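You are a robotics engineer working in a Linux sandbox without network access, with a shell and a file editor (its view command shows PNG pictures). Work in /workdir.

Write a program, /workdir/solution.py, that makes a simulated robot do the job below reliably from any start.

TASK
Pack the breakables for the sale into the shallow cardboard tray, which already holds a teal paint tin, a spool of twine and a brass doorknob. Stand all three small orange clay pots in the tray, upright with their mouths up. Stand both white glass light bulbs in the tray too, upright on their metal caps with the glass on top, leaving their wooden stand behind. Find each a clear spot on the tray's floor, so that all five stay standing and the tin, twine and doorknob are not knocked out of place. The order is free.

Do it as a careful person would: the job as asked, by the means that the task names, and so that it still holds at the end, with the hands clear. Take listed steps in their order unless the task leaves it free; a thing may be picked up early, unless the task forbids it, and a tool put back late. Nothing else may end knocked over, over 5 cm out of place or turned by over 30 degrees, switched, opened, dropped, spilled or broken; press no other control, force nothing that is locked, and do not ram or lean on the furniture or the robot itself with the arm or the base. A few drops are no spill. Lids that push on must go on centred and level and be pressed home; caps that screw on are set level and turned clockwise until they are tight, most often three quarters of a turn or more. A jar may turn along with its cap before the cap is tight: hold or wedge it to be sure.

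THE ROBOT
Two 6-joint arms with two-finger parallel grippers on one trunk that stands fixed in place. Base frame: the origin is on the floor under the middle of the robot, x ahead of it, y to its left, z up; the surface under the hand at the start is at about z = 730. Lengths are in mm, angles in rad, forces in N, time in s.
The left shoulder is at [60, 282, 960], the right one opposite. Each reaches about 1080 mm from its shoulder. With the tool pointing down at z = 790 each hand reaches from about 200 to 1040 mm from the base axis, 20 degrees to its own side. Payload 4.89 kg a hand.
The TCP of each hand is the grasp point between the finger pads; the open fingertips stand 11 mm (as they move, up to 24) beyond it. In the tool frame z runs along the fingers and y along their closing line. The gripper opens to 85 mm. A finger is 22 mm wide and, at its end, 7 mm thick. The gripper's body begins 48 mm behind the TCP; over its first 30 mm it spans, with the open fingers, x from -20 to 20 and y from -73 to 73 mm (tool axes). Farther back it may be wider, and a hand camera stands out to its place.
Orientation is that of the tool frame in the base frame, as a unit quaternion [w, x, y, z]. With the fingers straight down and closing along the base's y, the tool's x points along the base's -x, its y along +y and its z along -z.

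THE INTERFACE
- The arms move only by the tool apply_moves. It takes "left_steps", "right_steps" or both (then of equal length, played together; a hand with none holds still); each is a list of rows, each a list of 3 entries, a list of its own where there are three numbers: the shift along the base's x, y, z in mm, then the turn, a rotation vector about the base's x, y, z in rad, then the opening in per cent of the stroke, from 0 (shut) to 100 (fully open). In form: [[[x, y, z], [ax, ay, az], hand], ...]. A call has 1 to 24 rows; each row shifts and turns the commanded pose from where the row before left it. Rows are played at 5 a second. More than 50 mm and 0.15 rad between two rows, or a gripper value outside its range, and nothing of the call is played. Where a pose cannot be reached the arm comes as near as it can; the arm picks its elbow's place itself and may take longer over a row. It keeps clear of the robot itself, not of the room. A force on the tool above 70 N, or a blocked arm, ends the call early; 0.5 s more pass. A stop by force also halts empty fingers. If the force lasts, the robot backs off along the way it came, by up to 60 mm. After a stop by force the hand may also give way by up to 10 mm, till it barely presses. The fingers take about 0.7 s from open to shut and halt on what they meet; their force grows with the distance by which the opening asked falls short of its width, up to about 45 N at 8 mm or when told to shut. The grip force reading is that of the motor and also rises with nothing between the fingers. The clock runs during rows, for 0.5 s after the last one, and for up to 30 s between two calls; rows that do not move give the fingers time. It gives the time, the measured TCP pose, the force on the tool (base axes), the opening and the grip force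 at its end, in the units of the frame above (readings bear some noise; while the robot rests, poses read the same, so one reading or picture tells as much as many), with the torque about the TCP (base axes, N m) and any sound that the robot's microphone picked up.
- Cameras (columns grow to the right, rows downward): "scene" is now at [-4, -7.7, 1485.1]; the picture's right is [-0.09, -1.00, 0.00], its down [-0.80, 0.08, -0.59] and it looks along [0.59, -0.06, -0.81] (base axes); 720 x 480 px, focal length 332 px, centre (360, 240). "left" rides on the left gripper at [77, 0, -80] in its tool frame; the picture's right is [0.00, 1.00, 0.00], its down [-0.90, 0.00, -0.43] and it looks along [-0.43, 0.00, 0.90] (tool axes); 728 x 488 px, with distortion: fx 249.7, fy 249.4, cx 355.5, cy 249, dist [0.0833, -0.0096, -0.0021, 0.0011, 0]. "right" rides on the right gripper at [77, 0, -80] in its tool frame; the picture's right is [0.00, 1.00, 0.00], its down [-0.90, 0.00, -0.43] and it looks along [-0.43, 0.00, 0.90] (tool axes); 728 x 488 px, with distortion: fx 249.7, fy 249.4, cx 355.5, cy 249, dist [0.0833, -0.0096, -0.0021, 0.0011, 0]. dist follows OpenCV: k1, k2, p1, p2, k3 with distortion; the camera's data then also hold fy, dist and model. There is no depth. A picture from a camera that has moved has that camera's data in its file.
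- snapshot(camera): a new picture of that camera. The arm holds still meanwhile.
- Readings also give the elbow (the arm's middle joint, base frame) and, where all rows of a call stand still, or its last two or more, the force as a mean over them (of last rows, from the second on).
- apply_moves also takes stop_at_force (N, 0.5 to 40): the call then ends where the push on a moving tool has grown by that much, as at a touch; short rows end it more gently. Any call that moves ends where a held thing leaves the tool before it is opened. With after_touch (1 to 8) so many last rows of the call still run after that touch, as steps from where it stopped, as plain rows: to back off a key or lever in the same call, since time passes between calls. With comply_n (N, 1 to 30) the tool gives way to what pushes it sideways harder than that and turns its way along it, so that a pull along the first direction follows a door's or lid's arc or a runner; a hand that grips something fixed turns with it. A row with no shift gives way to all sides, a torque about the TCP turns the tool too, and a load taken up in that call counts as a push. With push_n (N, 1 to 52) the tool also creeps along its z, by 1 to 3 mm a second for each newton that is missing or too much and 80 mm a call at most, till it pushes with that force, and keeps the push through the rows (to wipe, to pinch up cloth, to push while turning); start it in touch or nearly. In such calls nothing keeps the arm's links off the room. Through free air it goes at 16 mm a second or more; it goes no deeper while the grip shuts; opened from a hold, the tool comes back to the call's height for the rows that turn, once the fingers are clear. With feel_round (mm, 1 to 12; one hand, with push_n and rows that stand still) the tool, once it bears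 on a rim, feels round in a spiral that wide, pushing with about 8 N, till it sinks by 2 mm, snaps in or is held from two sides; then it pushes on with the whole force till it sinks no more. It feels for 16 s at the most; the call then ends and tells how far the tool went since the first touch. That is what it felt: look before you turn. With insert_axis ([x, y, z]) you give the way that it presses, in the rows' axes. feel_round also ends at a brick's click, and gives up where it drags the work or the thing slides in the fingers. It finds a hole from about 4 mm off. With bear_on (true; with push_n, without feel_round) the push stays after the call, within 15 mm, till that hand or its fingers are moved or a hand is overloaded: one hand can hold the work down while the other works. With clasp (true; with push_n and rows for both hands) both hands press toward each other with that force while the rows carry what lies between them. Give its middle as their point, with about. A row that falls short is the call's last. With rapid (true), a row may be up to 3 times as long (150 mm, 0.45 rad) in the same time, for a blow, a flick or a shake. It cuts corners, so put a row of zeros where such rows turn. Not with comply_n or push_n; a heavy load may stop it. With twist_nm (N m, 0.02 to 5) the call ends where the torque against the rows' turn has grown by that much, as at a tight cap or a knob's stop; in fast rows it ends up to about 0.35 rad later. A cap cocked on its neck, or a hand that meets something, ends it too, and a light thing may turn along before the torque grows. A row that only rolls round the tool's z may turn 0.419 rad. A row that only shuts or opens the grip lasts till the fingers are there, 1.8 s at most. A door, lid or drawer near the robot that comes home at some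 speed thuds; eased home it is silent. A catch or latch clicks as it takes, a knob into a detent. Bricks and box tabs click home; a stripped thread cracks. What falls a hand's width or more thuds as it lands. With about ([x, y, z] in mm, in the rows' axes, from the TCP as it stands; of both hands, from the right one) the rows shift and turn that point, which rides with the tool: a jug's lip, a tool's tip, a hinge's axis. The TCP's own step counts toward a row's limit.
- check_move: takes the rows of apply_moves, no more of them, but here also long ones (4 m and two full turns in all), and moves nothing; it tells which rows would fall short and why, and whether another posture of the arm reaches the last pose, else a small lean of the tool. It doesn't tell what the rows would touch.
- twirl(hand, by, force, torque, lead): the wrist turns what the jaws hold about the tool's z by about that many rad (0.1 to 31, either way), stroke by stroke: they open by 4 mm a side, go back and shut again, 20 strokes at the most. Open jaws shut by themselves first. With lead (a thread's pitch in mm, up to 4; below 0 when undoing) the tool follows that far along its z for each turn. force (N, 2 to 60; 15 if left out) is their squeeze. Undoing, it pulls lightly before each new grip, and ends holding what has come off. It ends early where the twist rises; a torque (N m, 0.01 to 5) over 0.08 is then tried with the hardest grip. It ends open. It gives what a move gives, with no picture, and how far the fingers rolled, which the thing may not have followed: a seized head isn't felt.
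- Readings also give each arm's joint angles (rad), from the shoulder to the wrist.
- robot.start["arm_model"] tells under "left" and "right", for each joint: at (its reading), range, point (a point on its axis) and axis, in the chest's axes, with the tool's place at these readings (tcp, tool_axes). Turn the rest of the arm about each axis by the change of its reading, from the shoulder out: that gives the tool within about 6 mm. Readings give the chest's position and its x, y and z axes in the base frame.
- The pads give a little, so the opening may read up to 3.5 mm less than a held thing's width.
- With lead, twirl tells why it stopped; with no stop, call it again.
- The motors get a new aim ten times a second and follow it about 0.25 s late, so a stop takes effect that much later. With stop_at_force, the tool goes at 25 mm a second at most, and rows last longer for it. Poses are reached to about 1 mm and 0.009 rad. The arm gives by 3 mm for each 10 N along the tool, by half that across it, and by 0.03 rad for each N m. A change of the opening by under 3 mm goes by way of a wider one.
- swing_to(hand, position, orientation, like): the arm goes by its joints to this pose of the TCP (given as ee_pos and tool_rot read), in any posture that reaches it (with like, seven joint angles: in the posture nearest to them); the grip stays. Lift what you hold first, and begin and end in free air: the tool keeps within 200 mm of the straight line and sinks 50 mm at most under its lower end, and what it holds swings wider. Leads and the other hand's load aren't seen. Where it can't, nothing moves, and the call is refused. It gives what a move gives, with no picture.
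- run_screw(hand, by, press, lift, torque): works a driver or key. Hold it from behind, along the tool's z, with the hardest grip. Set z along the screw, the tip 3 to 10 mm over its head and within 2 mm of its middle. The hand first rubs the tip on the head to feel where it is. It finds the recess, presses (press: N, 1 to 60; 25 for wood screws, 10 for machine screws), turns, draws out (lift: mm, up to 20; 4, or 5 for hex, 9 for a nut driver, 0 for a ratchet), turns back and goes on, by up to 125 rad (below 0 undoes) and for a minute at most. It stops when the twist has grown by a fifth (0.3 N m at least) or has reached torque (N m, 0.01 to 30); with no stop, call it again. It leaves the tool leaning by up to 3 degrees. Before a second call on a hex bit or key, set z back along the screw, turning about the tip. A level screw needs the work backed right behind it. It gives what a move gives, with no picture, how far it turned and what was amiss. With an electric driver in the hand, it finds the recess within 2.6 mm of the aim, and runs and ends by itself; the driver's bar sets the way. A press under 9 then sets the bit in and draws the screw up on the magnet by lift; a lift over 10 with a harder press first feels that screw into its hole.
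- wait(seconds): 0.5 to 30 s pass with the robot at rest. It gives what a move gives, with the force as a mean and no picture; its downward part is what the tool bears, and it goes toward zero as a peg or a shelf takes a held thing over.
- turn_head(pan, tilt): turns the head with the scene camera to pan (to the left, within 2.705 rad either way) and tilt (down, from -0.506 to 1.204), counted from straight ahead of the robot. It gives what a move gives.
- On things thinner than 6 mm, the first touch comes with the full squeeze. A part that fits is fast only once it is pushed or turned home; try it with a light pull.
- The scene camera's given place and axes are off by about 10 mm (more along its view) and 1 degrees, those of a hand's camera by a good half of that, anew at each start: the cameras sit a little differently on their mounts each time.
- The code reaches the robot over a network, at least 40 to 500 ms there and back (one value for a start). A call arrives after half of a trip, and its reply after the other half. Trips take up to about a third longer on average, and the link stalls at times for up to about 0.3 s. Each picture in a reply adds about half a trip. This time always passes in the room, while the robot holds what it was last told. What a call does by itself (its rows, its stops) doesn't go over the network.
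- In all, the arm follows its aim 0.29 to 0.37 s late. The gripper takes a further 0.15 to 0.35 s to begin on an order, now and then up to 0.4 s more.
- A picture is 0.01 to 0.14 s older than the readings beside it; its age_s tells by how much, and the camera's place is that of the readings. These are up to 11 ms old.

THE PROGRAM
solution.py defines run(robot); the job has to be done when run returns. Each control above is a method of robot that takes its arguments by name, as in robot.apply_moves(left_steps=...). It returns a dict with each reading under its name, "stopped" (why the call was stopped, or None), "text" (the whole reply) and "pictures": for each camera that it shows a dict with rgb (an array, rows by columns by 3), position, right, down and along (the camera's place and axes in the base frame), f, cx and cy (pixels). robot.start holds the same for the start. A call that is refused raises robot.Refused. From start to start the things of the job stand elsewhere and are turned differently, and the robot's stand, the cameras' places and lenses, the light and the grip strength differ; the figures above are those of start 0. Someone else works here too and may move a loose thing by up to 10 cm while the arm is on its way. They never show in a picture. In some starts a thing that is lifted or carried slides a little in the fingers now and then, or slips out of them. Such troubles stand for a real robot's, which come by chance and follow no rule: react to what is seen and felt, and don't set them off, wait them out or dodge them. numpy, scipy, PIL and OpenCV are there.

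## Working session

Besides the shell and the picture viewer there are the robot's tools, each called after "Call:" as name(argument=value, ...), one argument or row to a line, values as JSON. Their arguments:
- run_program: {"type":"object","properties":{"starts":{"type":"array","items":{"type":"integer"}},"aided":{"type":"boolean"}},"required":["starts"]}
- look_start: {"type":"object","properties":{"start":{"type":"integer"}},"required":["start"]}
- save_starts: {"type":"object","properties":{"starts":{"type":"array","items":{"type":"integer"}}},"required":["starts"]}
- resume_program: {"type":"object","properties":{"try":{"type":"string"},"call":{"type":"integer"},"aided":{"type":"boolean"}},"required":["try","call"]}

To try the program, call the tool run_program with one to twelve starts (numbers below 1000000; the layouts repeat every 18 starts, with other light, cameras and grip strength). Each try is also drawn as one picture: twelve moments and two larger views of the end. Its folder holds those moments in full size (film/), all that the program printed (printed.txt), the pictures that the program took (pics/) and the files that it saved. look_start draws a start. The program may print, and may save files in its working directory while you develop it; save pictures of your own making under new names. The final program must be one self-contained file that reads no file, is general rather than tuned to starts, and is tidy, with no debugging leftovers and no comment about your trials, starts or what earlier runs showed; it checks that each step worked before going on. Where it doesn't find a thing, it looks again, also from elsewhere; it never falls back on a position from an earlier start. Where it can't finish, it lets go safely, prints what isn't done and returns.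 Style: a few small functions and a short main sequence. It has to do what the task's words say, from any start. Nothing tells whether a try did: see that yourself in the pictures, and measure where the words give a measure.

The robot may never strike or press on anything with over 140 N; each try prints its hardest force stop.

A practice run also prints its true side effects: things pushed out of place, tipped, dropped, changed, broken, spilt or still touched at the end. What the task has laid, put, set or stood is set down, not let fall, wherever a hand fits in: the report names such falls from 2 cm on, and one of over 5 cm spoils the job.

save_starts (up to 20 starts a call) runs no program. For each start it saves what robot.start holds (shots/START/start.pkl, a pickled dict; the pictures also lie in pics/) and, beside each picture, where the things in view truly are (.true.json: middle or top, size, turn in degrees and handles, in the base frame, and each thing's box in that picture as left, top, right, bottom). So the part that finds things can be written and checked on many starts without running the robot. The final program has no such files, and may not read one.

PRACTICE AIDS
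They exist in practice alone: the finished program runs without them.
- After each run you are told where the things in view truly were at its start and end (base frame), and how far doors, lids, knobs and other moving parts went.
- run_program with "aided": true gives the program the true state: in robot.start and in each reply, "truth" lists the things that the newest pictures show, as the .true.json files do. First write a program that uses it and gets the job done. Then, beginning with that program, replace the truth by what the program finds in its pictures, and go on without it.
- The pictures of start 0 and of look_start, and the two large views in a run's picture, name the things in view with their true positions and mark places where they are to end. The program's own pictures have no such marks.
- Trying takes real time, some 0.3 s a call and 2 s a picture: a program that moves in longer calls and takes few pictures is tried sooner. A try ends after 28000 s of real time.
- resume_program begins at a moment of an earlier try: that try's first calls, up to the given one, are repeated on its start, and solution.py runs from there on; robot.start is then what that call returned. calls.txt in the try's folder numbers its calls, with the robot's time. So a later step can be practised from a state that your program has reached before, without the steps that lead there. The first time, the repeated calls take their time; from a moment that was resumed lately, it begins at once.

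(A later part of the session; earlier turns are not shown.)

Call:
run_program(
  starts=[6000,6001,6002,6003,6004,6005,6006,6007,6008],
)

```text
start 6000: the program ran to its end; ended at 289 s after 151 calls; force stops 0; side effects: none; picture: runs/040_start6000/film.png
truly, at the start (base frame, mm): clay pot middle [580.0, -553.0, 765.0], turned -42.0 degrees; cob tray top [525.0, -100.0, 734.0], turned -90.0 degrees; clay pot middle [508.0, 155.0, 765.0], turned 36.0 degrees; clay pot middle [658.0, 472.0, 765.0], turned 173.0 degrees; light bulb middle [950.0, 20.0, 788.0], turned -90.0 degrees; light bulb middle [950.0, -60.0, 788.0], turned -90.0 degrees; enamel tin middle [593.0, -225.0, 783.0], turned 180.0 degrees; twine spool middle [450.0, -235.0, 764.0], turned 180.0 degrees; brass doorknob middle [517.0, -240.0, 764.0], turned 180.0 degrees; right screw middle [770.0, 225.0, 806.0], slid to 0.0 (shut 0.0, open 24.0); left screw middle [770.0, 335.0, 806.0], slid to 0.0 (shut 0.0, open 24.0); screw block middle [770.0, 280.0, 760.0], turned -90.0 degrees; sale ticket middle [700.0, 70.0, 731.0], turned -92.0 degrees; torch battery middle [944.0, 250.0, 760.0], turned -84.0 degrees; torch battery middle [946.0, 185.0, 760.0], turned -115.0 degrees; chair leg middle [675.0, -440.0, 750.0], turned -90.0 degrees
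truly, at the end (base frame, mm): clay pot middle [518.0, -158.0, 769.0], turned -2.0 degrees; cob tray top [525.0, -100.0, 734.0], turned -90.0 degrees; clay pot middle [492.0, 21.0, 769.0], turned 16.0 degrees; clay pot middle [465.0, -74.0, 769.0], turned 113.0 degrees; light bulb middle [588.0, 6.0, 784.0], turned -91.0 degrees; light bulb middle [588.0, -83.0, 784.0], turned -81.0 degrees; enamel tin middle [593.0, -225.0, 783.0], turned 180.0 degrees; twine spool middle [450.0, -235.0, 764.0], turned 180.0 degrees; brass doorknob middle [517.0, -240.0, 764.0], turned 180.0 degrees; chair leg middle [675.0, -440.0, 750.0], turned -90.0 degrees; sold stamp middle [690.0, 570.0, 769.0], turned -100.0 degrees; chair rail middle [760.0, -441.0, 742.0], turned 176.0 degrees; earth strap middle [720.0, -650.0, 737.0], turned -95.0 degrees; dead battery box middle [810.0, 490.0, 767.0], turned -90.0 degrees; cash box handle middle [746.0, 750.0, 822.0], turned to -0.0 degrees (shut 0.0, open 90.0); screw block middle [770.0, 280.0, 760.0], turned -90.0 degrees
truly, parts that move: right screw slides from 0 (shut) to 24 (open) mm: 0 at the start, 0 to 0 on the way, 0 at the end; left screw slides from 0 (shut) to 24 (open) mm: 0 at the start, 0 to 0 on the way, 0 at the end; cash box lock turns from 0 (shut) to 90 (open) degrees: 0 at the start, 0 to 0 on the way, 0 at the end; spring scale pan slides from 0 (shut) to 24 (open) mm: 0.1 at the start, 0.1 to 0.1 on the way, 0.1 at the end; cell tester probe slides from 0 (shut) to 22 (open) mm: -0 at the start, -0 to -0 on the way, -0 at the end; bulb tester test key slides from 0 (shut) to 4 (open) mm: -0 at the start, -0 to -0 on the way, -0 at the end; cash box handle turns from 0 (shut) to 90 (open) degrees: -0 at the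 start, -0 to -0 on the way, -0 at the end
Done: 3 of 3 pots seen standing in the tray.
Done: 2 of 2 bulbs seen standing in the tray.

start 6001: the program ran to its end; ended at 287 s after 151 calls; force stops 0; side effects: none; picture: runs/040_start6001/film.png
truly, at the start (base frame, mm): clay pot middle [363.0, -564.0, 765.0], turned 91.0 degrees; cob tray top [475.0, -50.0, 734.0], turned -90.0 degrees; clay pot middle [376.0, 358.0, 765.0], turned 146.0 degrees; clay pot middle [543.0, 231.0, 765.0], turned 118.0 degrees; light bulb middle [900.0, 70.0, 788.0], turned -90.0 degrees; light bulb middle [900.0, -10.0, 788.0], turned -90.0 degrees; enamel tin middle [543.0, -175.0, 783.0], turned 180.0 degrees; twine spool middle [400.0, -185.0, 764.0], turned 180.0 degrees; brass doorknob middle [467.0, -190.0, 764.0], turned 180.0 degrees; right screw middle [720.0, 275.0, 806.0], slid to 0.0 (shut 0.0, open 24.0); left screw middle [720.0, 385.0, 806.0], slid to 0.0 (shut 0.0, open 24.0); screw block middle [720.0, 330.0, 760.0], turned -90.0 degrees; sale ticket middle [650.0, 120.0, 731.0], turned -92.0 degrees; torch battery middle [894.0, 300.0, 760.0], turned -84.0 degrees; dead battery box middle [760.0, 540.0, 767.0], turned -90.0 degrees; torch battery middle [896.0, 235.0, 760.0], turned -115.0 degrees
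truly, at the end (base frame, mm): clay pot middle [465.0, -113.0, 769.0], turned -149.0 degrees; cob tray top [475.0, -50.0, 734.0], turned -90.0 degrees; clay pot middle [419.0, -27.0, 769.0], turned 106.0 degrees; clay pot middle [442.0, 69.0, 769.0], turned 88.0 degrees; light bulb middle [541.0, 49.0, 784.0], turned -80.0 degrees; light bulb middle [534.0, -41.0, 784.0], turned -61.0 degrees; enamel tin middle [543.0, -175.0, 783.0], turned 180.0 degrees; twine spool middle [400.0, -185.0, 764.0], turned 180.0 degrees; brass doorknob middle [467.0, -190.0, 764.0], turned 180.0 degrees; chair leg middle [625.0, -390.0, 750.0], turned -90.0 degrees; left screw middle [720.0, 385.0, 806.0], slid to 0.0 (shut 0.0, open 24.0); sold stamp middle [640.0, 620.0, 769.0], turned -100.0 degrees; cash box key middle [674.0, 710.0, 838.0], turned 180.0 degrees; cash box lock middle [674.0, 710.0, 820.0], turned to 0.0 degrees (shut 0.0, open 90.0); earth strap middle [670.0, -600.0, 737.0], turned -95.0 degrees; chair rail middle [710.0, -391.0, 742.0], turned 176.0 degrees
truly, parts that move: right screw slides from 0 (shut) to 24 (open) mm: 0 at the start, 0 to 0 on the way, 0 at the end; left screw slides from 0 (shut) to 24 (open) mm: 0 at the start, 0 to 0 on the way, 0 at the end; cash box lock turns from 0 (shut) to 90 (open) degrees: 0 at the start, 0 to 0 on the way, 0 at the end; spring scale pan slides from 0 (shut) to 24 (open) mm: 0.1 at the start, 0.1 to 0.1 on the way, 0.1 at the end; cell tester probe slides from 0 (shut) to 22 (open) mm: -0 at the start, -0 to -0 on the way, -0 at the end; bulb tester test key slides from 0 (shut) to 4 (open) mm: -0 at the start, -0 to -0 on the way, -0 at the end
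Done: 3 of 3 pots seen standing in the tray.
Done: 2 of 2 bulbs seen standing in the tray.

start 6002: the program ran to its end; ended at 281 s after 152 calls; force stops 0; side effects: none; picture: runs/040_start6002/film.png
truly, at the start (base frame, mm): clay pot middle [527.0, -375.0, 765.0], turned 78.0 degrees; cob tray top [475.0, 0.0, 734.0], turned -90.0 degrees; clay pot middle [407.0, 389.0, 765.0], turned 27.0 degrees; clay pot middle [480.0, 522.0, 765.0], turned -24.0 degrees; light bulb middle [900.0, 120.0, 788.0], turned -90.0 degrees; light bulb middle [900.0, 40.0, 788.0], turned -90.0 degrees; enamel tin middle [543.0, -125.0, 783.0], turned 180.0 degrees; twine spool middle [400.0, -135.0, 764.0], turned 180.0 degrees; brass doorknob middle [467.0, -140.0, 764.0], turned 180.0 degrees; left screw middle [720.0, 435.0, 806.0], slid to 0.0 (shut 0.0, open 24.0); right screw middle [720.0, 325.0, 806.0], slid to 0.0 (shut 0.0, open 24.0); earth strap middle [670.0, -550.0, 737.0], turned -95.0 degrees; screw block middle [720.0, 380.0, 760.0], turned -90.0 degrees; dead battery box middle [760.0, 590.0, 767.0], turned -90.0 degrees; painted board middle [710.0, -850.0, 739.0], turned -176.0 degrees; driver trigger middle [890.0, 578.0, 796.0], slid to -0.0 (shut 0.0, open 4.0)
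truly, at the end (base frame, mm): clay pot middle [465.0, -62.0, 769.0], turned 168.0 degrees; cob tray top [475.0, 0.0, 734.0], turned -90.0 degrees; clay pot middle [438.0, 120.0, 769.0], turned -34.0 degrees; clay pot middle [415.0, 26.0, 769.0], turned -84.0 degrees; light bulb middle [539.0, 106.0, 784.0], turned -80.0 degrees; light bulb middle [534.0, 14.0, 784.0], turned -130.0 degrees; enamel tin middle [543.0, -125.0, 783.0], turned 180.0 degrees; twine spool middle [400.0, -135.0, 764.0], turned 180.0 degrees; brass doorknob middle [467.0, -140.0, 764.0], turned 180.0 degrees; left screw middle [720.0, 435.0, 806.0], slid to 0.0 (shut 0.0, open 24.0); chair leg middle [625.0, -340.0, 750.0], turned -90.0 degrees; earth strap middle [670.0, -550.0, 737.0], turned -95.0 degrees; right screw middle [720.0, 325.0, 806.0], slid to 0.0 (shut 0.0, open 24.0); sold stamp middle [640.0, 670.0, 769.0], turned -100.0 degrees; screw block middle [720.0, 380.0, 760.0], turned -90.0 degrees; cash box key middle [674.0, 760.0, 838.0], turned 180.0 degrees
truly, parts that move: left screw slides from 0 (shut) to 24 (open) mm: 0 at the start, 0 to 0 on the way, 0 at the end; right screw slides from 0 (shut) to 24 (open) mm: 0 at the start, 0 to 0 on the way, 0 at the end; driver trigger slides from 0 (shut) to 4 (open) mm: -0 at the start, -0 to -0 on the way, -0 at the end; spring scale pan slides from 0 (shut) to 24 (open) mm: 0.1 at the start, 0.1 to 0.1 on the way, 0.1 at the end; cash box lock turns from 0 (shut) to 90 (open) degrees: 0 at the start, 0 to 0 on the way, 0 at the end; cell tester probe slides from 0 (shut) to 22 (open) mm: -0 at the start, -0 to -0 on the way, -0 at the end; bulb tester test key slides from 0 (shut) to 4 (open) mm: -0 at the start, -0 to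 -0 on the way, -0 at the end
Done: 3 of 3 pots seen standing in the tray.
Done: 2 of 2 bulbs seen standing in the tray.

start 6003: the program ran to its end; ended at 357 s after 176 calls; force stops 0; side effects: none; picture: runs/040_start6003/film.png
truly, at the start (base frame, mm): clay pot middle [525.0, -343.0, 765.0], turned -48.0 degrees; cob tray top [475.0, -50.0, 734.0], turned -90.0 degrees; clay pot middle [391.0, 291.0, 765.0], turned 147.0 degrees; clay pot middle [534.0, 373.0, 765.0], turned -49.0 degrees; light bulb middle [900.0, 70.0, 788.0], turned -90.0 degrees; light bulb middle [900.0, -10.0, 788.0], turned -90.0 degrees; enamel tin middle [543.0, -175.0, 783.0], turned 180.0 degrees; twine spool middle [400.0, -185.0, 764.0], turned 180.0 degrees; brass doorknob middle [467.0, -190.0, 764.0], turned 180.0 degrees; left screw middle [720.0, 385.0, 806.0], slid to 0.0 (shut 0.0, open 24.0); right screw middle [720.0, 275.0, 806.0], slid to 0.0 (shut 0.0, open 24.0); screw block middle [720.0, 330.0, 760.0], turned -90.0 degrees; long screwdriver middle [659.0, -61.0, 742.0], turned -85.0 degrees; cob tray middle [475.0, -50.0, 757.0], turned -90.0 degrees; dead battery box middle [760.0, 540.0, 767.0], turned -90.0 degrees; chair leg middle [625.0, -390.0, 750.0], turned -90.0 degrees
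truly, at the end (base frame, mm): clay pot middle [468.0, -109.0, 769.0], turned 26.0 degrees; cob tray top [475.0, -50.0, 734.0], turned -90.0 degrees; clay pot middle [437.0, 74.0, 769.0], turned 107.0 degrees; clay pot middle [414.0, -21.0, 769.0], turned -89.0 degrees; light bulb middle [541.0, 62.0, 784.0], turned -80.0 degrees; light bulb middle [537.0, -31.0, 784.0], turned -70.0 degrees; enamel tin middle [543.0, -175.0, 783.0], turned 180.0 degrees; twine spool middle [400.0, -185.0, 764.0], turned 180.0 degrees; brass doorknob middle [467.0, -190.0, 764.0], turned 180.0 degrees; chair leg middle [625.0, -390.0, 750.0], turned -90.0 degrees; left screw middle [720.0, 385.0, 806.0], slid to 0.0 (shut 0.0, open 24.0); sold stamp middle [640.0, 620.0, 769.0], turned -100.0 degrees; cash box key middle [674.0, 710.0, 838.0], turned 180.0 degrees; earth strap middle [670.0, -600.0, 737.0], turned -95.0 degrees; cash box lock middle [674.0, 710.0, 820.0], turned to 0.0 degrees (shut 0.0, open 90.0); chair rail middle [710.0, -391.0, 742.0], turned 176.0 degrees
truly, parts that move: left screw slides from 0 (shut) to 24 (open) mm: 0 at the start, 0 to 0 on the way, 0 at the end; right screw slides from 0 (shut) to 24 (open) mm: 0 at the start, 0 to 0 on the way, 0 at the end; cash box lock turns from 0 (shut) to 90 (open) degrees: 0 at the start, 0 to 0 on the way, 0 at the end; spring scale pan slides from 0 (shut) to 24 (open) mm: 0.1 at the start, 0.1 to 0.1 on the way, 0.1 at the end; cell tester probe slides from 0 (shut) to 22 (open) mm: -0 at the start, -0 to -0 on the way, -0 at the end; bulb tester test key slides from 0 (shut) to 4 (open) mm: -0 at the start, -0 to -0 on the way, -0 at the end
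Done: 3 of 3 pots seen standing in the tray.
Done: 2 of 2 bulbs seen standing in the tray.

start 6004: the program ran to its end; ended at 256 s after 151 calls; force stops 0; side effects: none; picture: runs/040_start6004/film.png
truly, at the start (base frame, mm): clay pot middle [412.0, -548.0, 765.0], turned -149.0 degrees; cob tray top [525.0, -100.0, 734.0], turned -90.0 degrees; clay pot middle [403.0, 348.0, 765.0], turned -173.0 degrees; clay pot middle [575.0, 150.0, 765.0], turned 98.0 degrees; light bulb middle [950.0, 20.0, 788.0], turned -90.0 degrees; light bulb middle [950.0, -60.0, 788.0], turned -90.0 degrees; enamel tin middle [593.0, -225.0, 783.0], turned 180.0 degrees; twine spool middle [450.0, -235.0, 764.0], turned 180.0 degrees; brass doorknob middle [517.0, -240.0, 764.0], turned 180.0 degrees; right screw middle [770.0, 225.0, 806.0], slid to 0.0 (shut 0.0, open 24.0); left screw middle [770.0, 335.0, 806.0], slid to 0.0 (shut 0.0, open 24.0); screw block middle [770.0, 280.0, 760.0], turned -90.0 degrees; sale ticket middle [700.0, 70.0, 731.0], turned -92.0 degrees; cob tray middle [525.0, -100.0, 757.0], turned -90.0 degrees; chair leg middle [675.0, -440.0, 750.0], turned -90.0 degrees; long screwdriver middle [709.0, -111.0, 742.0], turned -85.0 degrees
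truly, at the end (base frame, mm): clay pot middle [511.0, -161.0, 769.0], turned -29.0 degrees; cob tray top [525.0, -100.0, 734.0], turned -90.0 degrees; clay pot middle [461.0, -75.0, 769.0], turned 157.0 degrees; clay pot middle [487.0, 19.0, 769.0], turned 67.0 degrees; light bulb middle [587.0, 5.0, 784.0], turned -90.0 degrees; light bulb middle [585.0, -87.0, 784.0], turned -81.0 degrees; enamel tin middle [593.0, -225.0, 783.0], turned 180.0 degrees; twine spool middle [450.0, -235.0, 764.0], turned 180.0 degrees; brass doorknob middle [517.0, -240.0, 764.0], turned 180.0 degrees; chair leg middle [675.0, -440.0, 750.0], turned -90.0 degrees; sold stamp middle [690.0, 570.0, 769.0], turned -100.0 degrees; chair rail middle [760.0, -441.0, 742.0], turned 176.0 degrees; earth strap middle [720.0, -650.0, 737.0], turned -95.0 degrees; dead battery box middle [810.0, 490.0, 767.0], turned -90.0 degrees; cash box handle middle [746.0, 750.0, 822.0], turned to -0.0 degrees (shut 0.0, open 90.0); screw block middle [770.0, 280.0, 760.0], turned -90.0 degrees
truly, parts that move: right screw slides from 0 (shut) to 24 (open) mm: 0 at the start, 0 to 0 on the way, 0 at the end; left screw slides from 0 (shut) to 24 (open) mm: 0 at the start, 0 to 0 on the way, 0 at the end; cash box lock turns from 0 (shut) to 90 (open) degrees: 0 at the start, 0 to 0 on the way, 0 at the end; spring scale pan slides from 0 (shut) to 24 (open) mm: 0.1 at the start, 0.1 to 0.1 on the way, 0.1 at the end; cell tester probe slides from 0 (shut) to 22 (open) mm: -0 at the start, -0 to -0 on the way, -0 at the end; bulb tester test key slides from 0 (shut) to 4 (open) mm: -0 at the start, -0 to -0 on the way, -0 at the end; cash box handle turns from 0 (shut) to 90 (open) degrees: -0 at the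 start, -0 to -0 on the way, -0 at the end
Done: 3 of 3 pots seen standing in the tray.
Done: 2 of 2 bulbs seen standing in the tray.

start 6005: the program ran to its end; ended at 296 s after 154 calls; force stops 0; side effects: none; picture: runs/040_start6005/film.png
truly, at the start (base frame, mm): clay pot middle [393.0, -410.0, 765.0], turned 100.0 degrees; cob tray top [475.0, -100.0, 734.0], turned -90.0 degrees; clay pot middle [389.0, 278.0, 765.0], turned 34.0 degrees; clay pot middle [434.0, 412.0, 765.0], turned -160.0 degrees; light bulb middle [900.0, 20.0, 788.0], turned -90.0 degrees; light bulb middle [900.0, -60.0, 788.0], turned -90.0 degrees; enamel tin middle [543.0, -225.0, 783.0], turned 180.0 degrees; twine spool middle [400.0, -235.0, 764.0], turned -180.0 degrees; brass doorknob middle [467.0, -240.0, 764.0], turned -180.0 degrees; left screw middle [720.0, 335.0, 806.0], slid to 0.0 (shut 0.0, open 24.0); right screw middle [720.0, 225.0, 806.0], slid to 0.0 (shut 0.0, open 24.0); screw block middle [720.0, 280.0, 760.0], turned -90.0 degrees; chair leg middle [625.0, -440.0, 750.0], turned -90.0 degrees; chair rail middle [710.0, -441.0, 742.0], turned 176.0 degrees; sale ticket middle [650.0, 70.0, 731.0], turned -92.0 degrees; cob tray middle [475.0, -100.0, 757.0], turned -90.0 degrees
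truly, at the end (base frame, mm): clay pot middle [466.0, -162.0, 769.0], turned -159.0 degrees; cob tray top [475.0, -100.0, 734.0], turned -90.0 degrees; clay pot middle [440.0, 22.0, 769.0], turned 0.0 degrees; clay pot middle [414.0, -79.0, 769.0], turned -179.0 degrees; light bulb middle [539.0, 4.0, 784.0], turned -90.0 degrees; light bulb middle [538.0, -86.0, 784.0], turned -86.0 degrees; enamel tin middle [543.0, -225.0, 783.0], turned -180.0 degrees; twine spool middle [400.0, -235.0, 764.0], turned -180.0 degrees; brass doorknob middle [467.0, -240.0, 764.0], turned -180.0 degrees; chair leg middle [625.0, -440.0, 750.0], turned -90.0 degrees; cash box key middle [674.0, 660.0, 838.0], turned 180.0 degrees; sold stamp middle [640.0, 570.0, 769.0], turned -100.0 degrees; cash box lock middle [674.0, 660.0, 820.0], turned to 0.0 degrees (shut 0.0, open 90.0); left screw middle [720.0, 335.0, 806.0], slid to 0.0 (shut 0.0, open 24.0); chair rail middle [710.0, -441.0, 742.0], turned 176.0 degrees; dead battery box middle [760.0, 490.0, 767.0], turned -90.0 degrees
truly, parts that move: left screw slides from 0 (shut) to 24 (open) mm: 0 at the start, 0 to 0 on the way, 0 at the end; right screw slides from 0 (shut) to 24 (open) mm: 0 at the start, 0 to 0 on the way, 0 at the end; cash box lock turns from 0 (shut) to 90 (open) degrees: 0 at the start, 0 to 0 on the way, 0 at the end; spring scale pan slides from 0 (shut) to 24 (open) mm: 0.1 at the start, 0.1 to 0.1 on the way, 0.1 at the end; cell tester probe slides from 0 (shut) to 22 (open) mm: -0 at the start, -0 to -0 on the way, -0 at the end; bulb tester test key slides from 0 (shut) to 4 (open) mm: -0 at the start, -0 to -0 on the way, -0 at the end
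Done: 3 of 3 pots seen standing in the tray.
Done: 2 of 2 bulbs seen standing in the tray.

start 6006: the program ran to its end; ended at 291 s after 154 calls; force stops 0; side effects: none; picture: runs/040_start6006/film.png
truly, at the start (base frame, mm): clay pot middle [367.0, -411.0, 765.0], turned -64.0 degrees; cob tray top [475.0, -100.0, 734.0], turned -90.0 degrees; clay pot middle [365.0, 273.0, 765.0], turned -77.0 degrees; clay pot middle [591.0, 468.0, 765.0], turned 66.0 degrees; light bulb middle [900.0, 20.0, 788.0], turned -90.0 degrees; light bulb middle [900.0, -60.0, 788.0], turned -90.0 degrees; enamel tin middle [543.0, -225.0, 783.0], turned 180.0 degrees; twine spool middle [400.0, -235.0, 764.0], turned 180.0 degrees; brass doorknob middle [467.0, -240.0, 764.0], turned 180.0 degrees; chair leg middle [625.0, -440.0, 750.0], turned -90.0 degrees; chair rail middle [710.0, -441.0, 742.0], turned 176.0 degrees; right screw middle [720.0, 225.0, 806.0], slid to 0.0 (shut 0.0, open 24.0); left screw middle [720.0, 335.0, 806.0], slid to 0.0 (shut 0.0, open 24.0); iron weight middle [900.0, -300.0, 764.0], turned -90.0 degrees; screw block middle [720.0, 280.0, 760.0], turned -90.0 degrees; iron weight middle [900.0, -230.0, 759.0], turned -90.0 degrees
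truly, at the end (base frame, mm): clay pot middle [464.0, -160.0, 769.0], turned 36.0 degrees; cob tray top [475.0, -100.0, 734.0], turned -90.0 degrees; clay pot middle [440.0, 19.0, 769.0], turned -118.0 degrees; clay pot middle [413.0, -76.0, 769.0], turned 6.0 degrees; light bulb middle [536.0, 2.0, 784.0], turned -91.0 degrees; light bulb middle [536.0, -86.0, 784.0], turned -90.0 degrees; enamel tin middle [543.0, -225.0, 783.0], turned 180.0 degrees; twine spool middle [400.0, -235.0, 764.0], turned 180.0 degrees; brass doorknob middle [467.0, -240.0, 764.0], turned 180.0 degrees; chair leg middle [625.0, -440.0, 750.0], turned -90.0 degrees; cash box key middle [674.0, 660.0, 838.0], turned 180.0 degrees; sold stamp middle [640.0, 570.0, 769.0], turned -100.0 degrees; cash box lock middle [674.0, 660.0, 820.0], turned to 0.0 degrees (shut 0.0, open 90.0); left screw middle [720.0, 335.0, 806.0], slid to 0.0 (shut 0.0, open 24.0); chair rail middle [710.0, -441.0, 742.0], turned 176.0 degrees; earth strap middle [670.0, -650.0, 737.0], turned -95.0 degrees
truly, parts that move: right screw slides from 0 (shut) to 24 (open) mm: 0 at the start, 0 to 0 on the way, 0 at the end; left screw slides from 0 (shut) to 24 (open) mm: 0 at the start, 0 to 0 on the way, 0 at the end; cash box lock turns from 0 (shut) to 90 (open) degrees: 0 at the start, 0 to 0 on the way, 0 at the end; spring scale pan slides from 0 (shut) to 24 (open) mm: 0.1 at the start, 0.1 to 0.1 on the way, 0.1 at the end; cell tester probe slides from 0 (shut) to 22 (open) mm: -0 at the start, -0 to -0 on the way, -0 at the end; bulb tester test key slides from 0 (shut) to 4 (open) mm: -0 at the start, -0 to -0 on the way, -0 at the end
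Done: 3 of 3 pots seen standing in the tray.
Done: 2 of 2 bulbs seen standing in the tray.

start 6007: the program ran to its end; ended at 341 s after 172 calls; force stops 0; side effects: none; picture: runs/040_start6007/film.png
truly, at the start (base frame, mm): clay pot middle [444.0, -510.0, 765.0], turned 168.0 degrees; cob tray top [425.0, -50.0, 734.0], turned -90.0 degrees; clay pot middle [425.0, 302.0, 765.0], turned 46.0 degrees; clay pot middle [461.0, 545.0, 765.0], turned -24.0 degrees; light bulb middle [850.0, 70.0, 788.0], turned -90.0 degrees; light bulb middle [850.0, -10.0, 788.0], turned -90.0 degrees; enamel tin middle [493.0, -175.0, 783.0], turned 180.0 degrees; twine spool middle [350.0, -185.0, 764.0], turned 180.0 degrees; brass doorknob middle [417.0, -190.0, 764.0], turned 180.0 degrees; left screw middle [670.0, 385.0, 806.0], slid to 0.0 (shut 0.0, open 24.0); right screw middle [670.0, 275.0, 806.0], slid to 0.0 (shut 0.0, open 24.0); screw block middle [670.0, 330.0, 760.0], turned -90.0 degrees; chair leg middle [575.0, -390.0, 750.0], turned -90.0 degrees; torch battery middle [844.0, 300.0, 760.0], turned -84.0 degrees; chair rail middle [660.0, -391.0, 742.0], turned 176.0 degrees; dead battery box middle [710.0, 540.0, 767.0], turned -90.0 degrees
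truly, at the end (base frame, mm): clay pot middle [417.0, -107.0, 769.0], turned -96.0 degrees; cob tray top [425.0, -50.0, 734.0], turned -90.0 degrees; clay pot middle [391.0, 75.0, 769.0], turned -3.0 degrees; clay pot middle [363.0, -19.0, 769.0], turned -14.0 degrees; light bulb middle [488.0, 59.0, 784.0], turned -90.0 degrees; light bulb middle [488.0, -32.0, 784.0], turned -80.0 degrees; enamel tin middle [493.0, -175.0, 783.0], turned 180.0 degrees; twine spool middle [350.0, -185.0, 764.0], turned 180.0 degrees; brass doorknob middle [417.0, -190.0, 764.0], turned 180.0 degrees; chair leg middle [575.0, -390.0, 750.0], turned -90.0 degrees; left screw middle [670.0, 385.0, 806.0], slid to 0.0 (shut 0.0, open 24.0); sold stamp middle [590.0, 620.0, 769.0], turned -100.0 degrees; cash box key middle [624.0, 710.0, 838.0], turned 180.0 degrees; cash box lock middle [624.0, 710.0, 820.0], turned to 0.0 degrees (shut 0.0, open 90.0); earth strap middle [620.0, -600.0, 737.0], turned -95.0 degrees; chair rail middle [660.0, -391.0, 742.0], turned 176.0 degrees
truly, parts that move: left screw slides from 0 (shut) to 24 (open) mm: 0 at the start, 0 to 0 on the way, 0 at the end; right screw slides from 0 (shut) to 24 (open) mm: 0 at the start, 0 to 0 on the way, 0 at the end; cash box lock turns from 0 (shut) to 90 (open) degrees: 0 at the start, 0 to 0 on the way, 0 at the end; spring scale pan slides from 0 (shut) to 24 (open) mm: 0.1 at the start, 0.1 to 0.1 on the way, 0.1 at the end; cash box handle turns from 0 (shut) to 90 (open) degrees: -0 at the start, -0 to -0 on the way, -0 at the end; cell tester probe slides from 0 (shut) to 22 (open) mm: -0 at the start, -0 to -0 on the way, -0 at the end; bulb tester test key slides from 0 (shut) to 4 (open) mm: -0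 at the start, -0 to -0 on the way, -0 at the end
Done: 3 of 3 pots seen standing in the tray.
Done: 2 of 2 bulbs seen standing in the tray.

start 6008: the program ran to its end; ended at 271 s after 153 calls; force stops 0; side effects: none; picture: runs/040_start6008/film.png
truly, at the start (base frame, mm): clay pot middle [504.0, -442.0, 765.0], turned -151.0 degrees; cob tray top [525.0, 0.0, 734.0], turned -90.0 degrees; clay pot middle [446.0, 383.0, 765.0], turned 93.0 degrees; clay pot middle [584.0, 539.0, 765.0], turned -79.0 degrees; light bulb middle [950.0, 120.0, 788.0], turned -90.0 degrees; light bulb middle [950.0, 40.0, 788.0], turned -90.0 degrees; enamel tin middle [593.0, -125.0, 783.0], turned 180.0 degrees; twine spool middle [450.0, -135.0, 764.0], turned 180.0 degrees; brass doorknob middle [517.0, -140.0, 764.0], turned 180.0 degrees; right screw middle [770.0, 325.0, 806.0], slid to 0.0 (shut 0.0, open 24.0); left screw middle [770.0, 435.0, 806.0], slid to 0.0 (shut 0.0, open 24.0); screw block middle [770.0, 380.0, 760.0], turned -90.0 degrees; cob tray middle [525.0, 0.0, 757.0], turned -90.0 degrees; sale ticket middle [700.0, 170.0, 731.0], turned -92.0 degrees; long screwdriver middle [709.0, -11.0, 742.0], turned -85.0 degrees; chair leg middle [675.0, -340.0, 750.0], turned -90.0 degrees
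truly, at the end (base frame, mm): clay pot middle [515.0, -58.0, 769.0], turned -52.0 degrees; cob tray top [525.0, 0.0, 734.0], turned -90.0 degrees; clay pot middle [492.0, 121.0, 769.0], turned 32.0 degrees; clay pot middle [465.0, 25.0, 769.0], turned -119.0 degrees; light bulb middle [590.0, 102.0, 784.0], turned -80.0 degrees; light bulb middle [588.0, 12.0, 784.0], turned -131.0 degrees; enamel tin middle [593.0, -125.0, 783.0], turned 180.0 degrees; twine spool middle [450.0, -135.0, 764.0], turned 180.0 degrees; brass doorknob middle [517.0, -140.0, 764.0], turned 180.0 degrees; left screw middle [770.0, 435.0, 806.0], slid to 0.0 (shut 0.0, open 24.0); chair leg middle [675.0, -340.0, 750.0], turned -90.0 degrees; earth strap middle [720.0, -550.0, 737.0], turned -95.0 degrees; sold stamp middle [690.0, 670.0, 769.0], turned -100.0 degrees; right screw middle [770.0, 325.0, 806.0], slid to 0.0 (shut 0.0, open 24.0); screw block middle [770.0, 380.0, 760.0], turned -90.0 degrees; cash box key middle [724.0, 760.0, 838.0], turned 180.0 degrees
truly, parts that move: right screw slides from 0 (shut) to 24 (open) mm: 0 at the start, 0 to 0 on the way, 0 at the end; left screw slides from 0 (shut) to 24 (open) mm: 0 at the start, 0 to 0 on the way, 0 at the end; cash box lock turns from 0 (shut) to 90 (open) degrees: 0 at the start, 0 to 0 on the way, 0 at the end; cell tester probe slides from 0 (shut) to 22 (open) mm: -0 at the start, -0 to -0 on the way, -0 at the end; bulb tester test key slides from 0 (shut) to 4 (open) mm: -0 at the start, -0 to -0 on the way, -0 at the end; spring scale pan slides from 0 (shut) to 24 (open) mm: 0.1 at the start, 0.1 to 0.1 on the way, 0.1 at the end
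Done: 3 of 3 pots seen standing in the tray.
Done: 2 of 2 bulbs seen standing in the tray.
```

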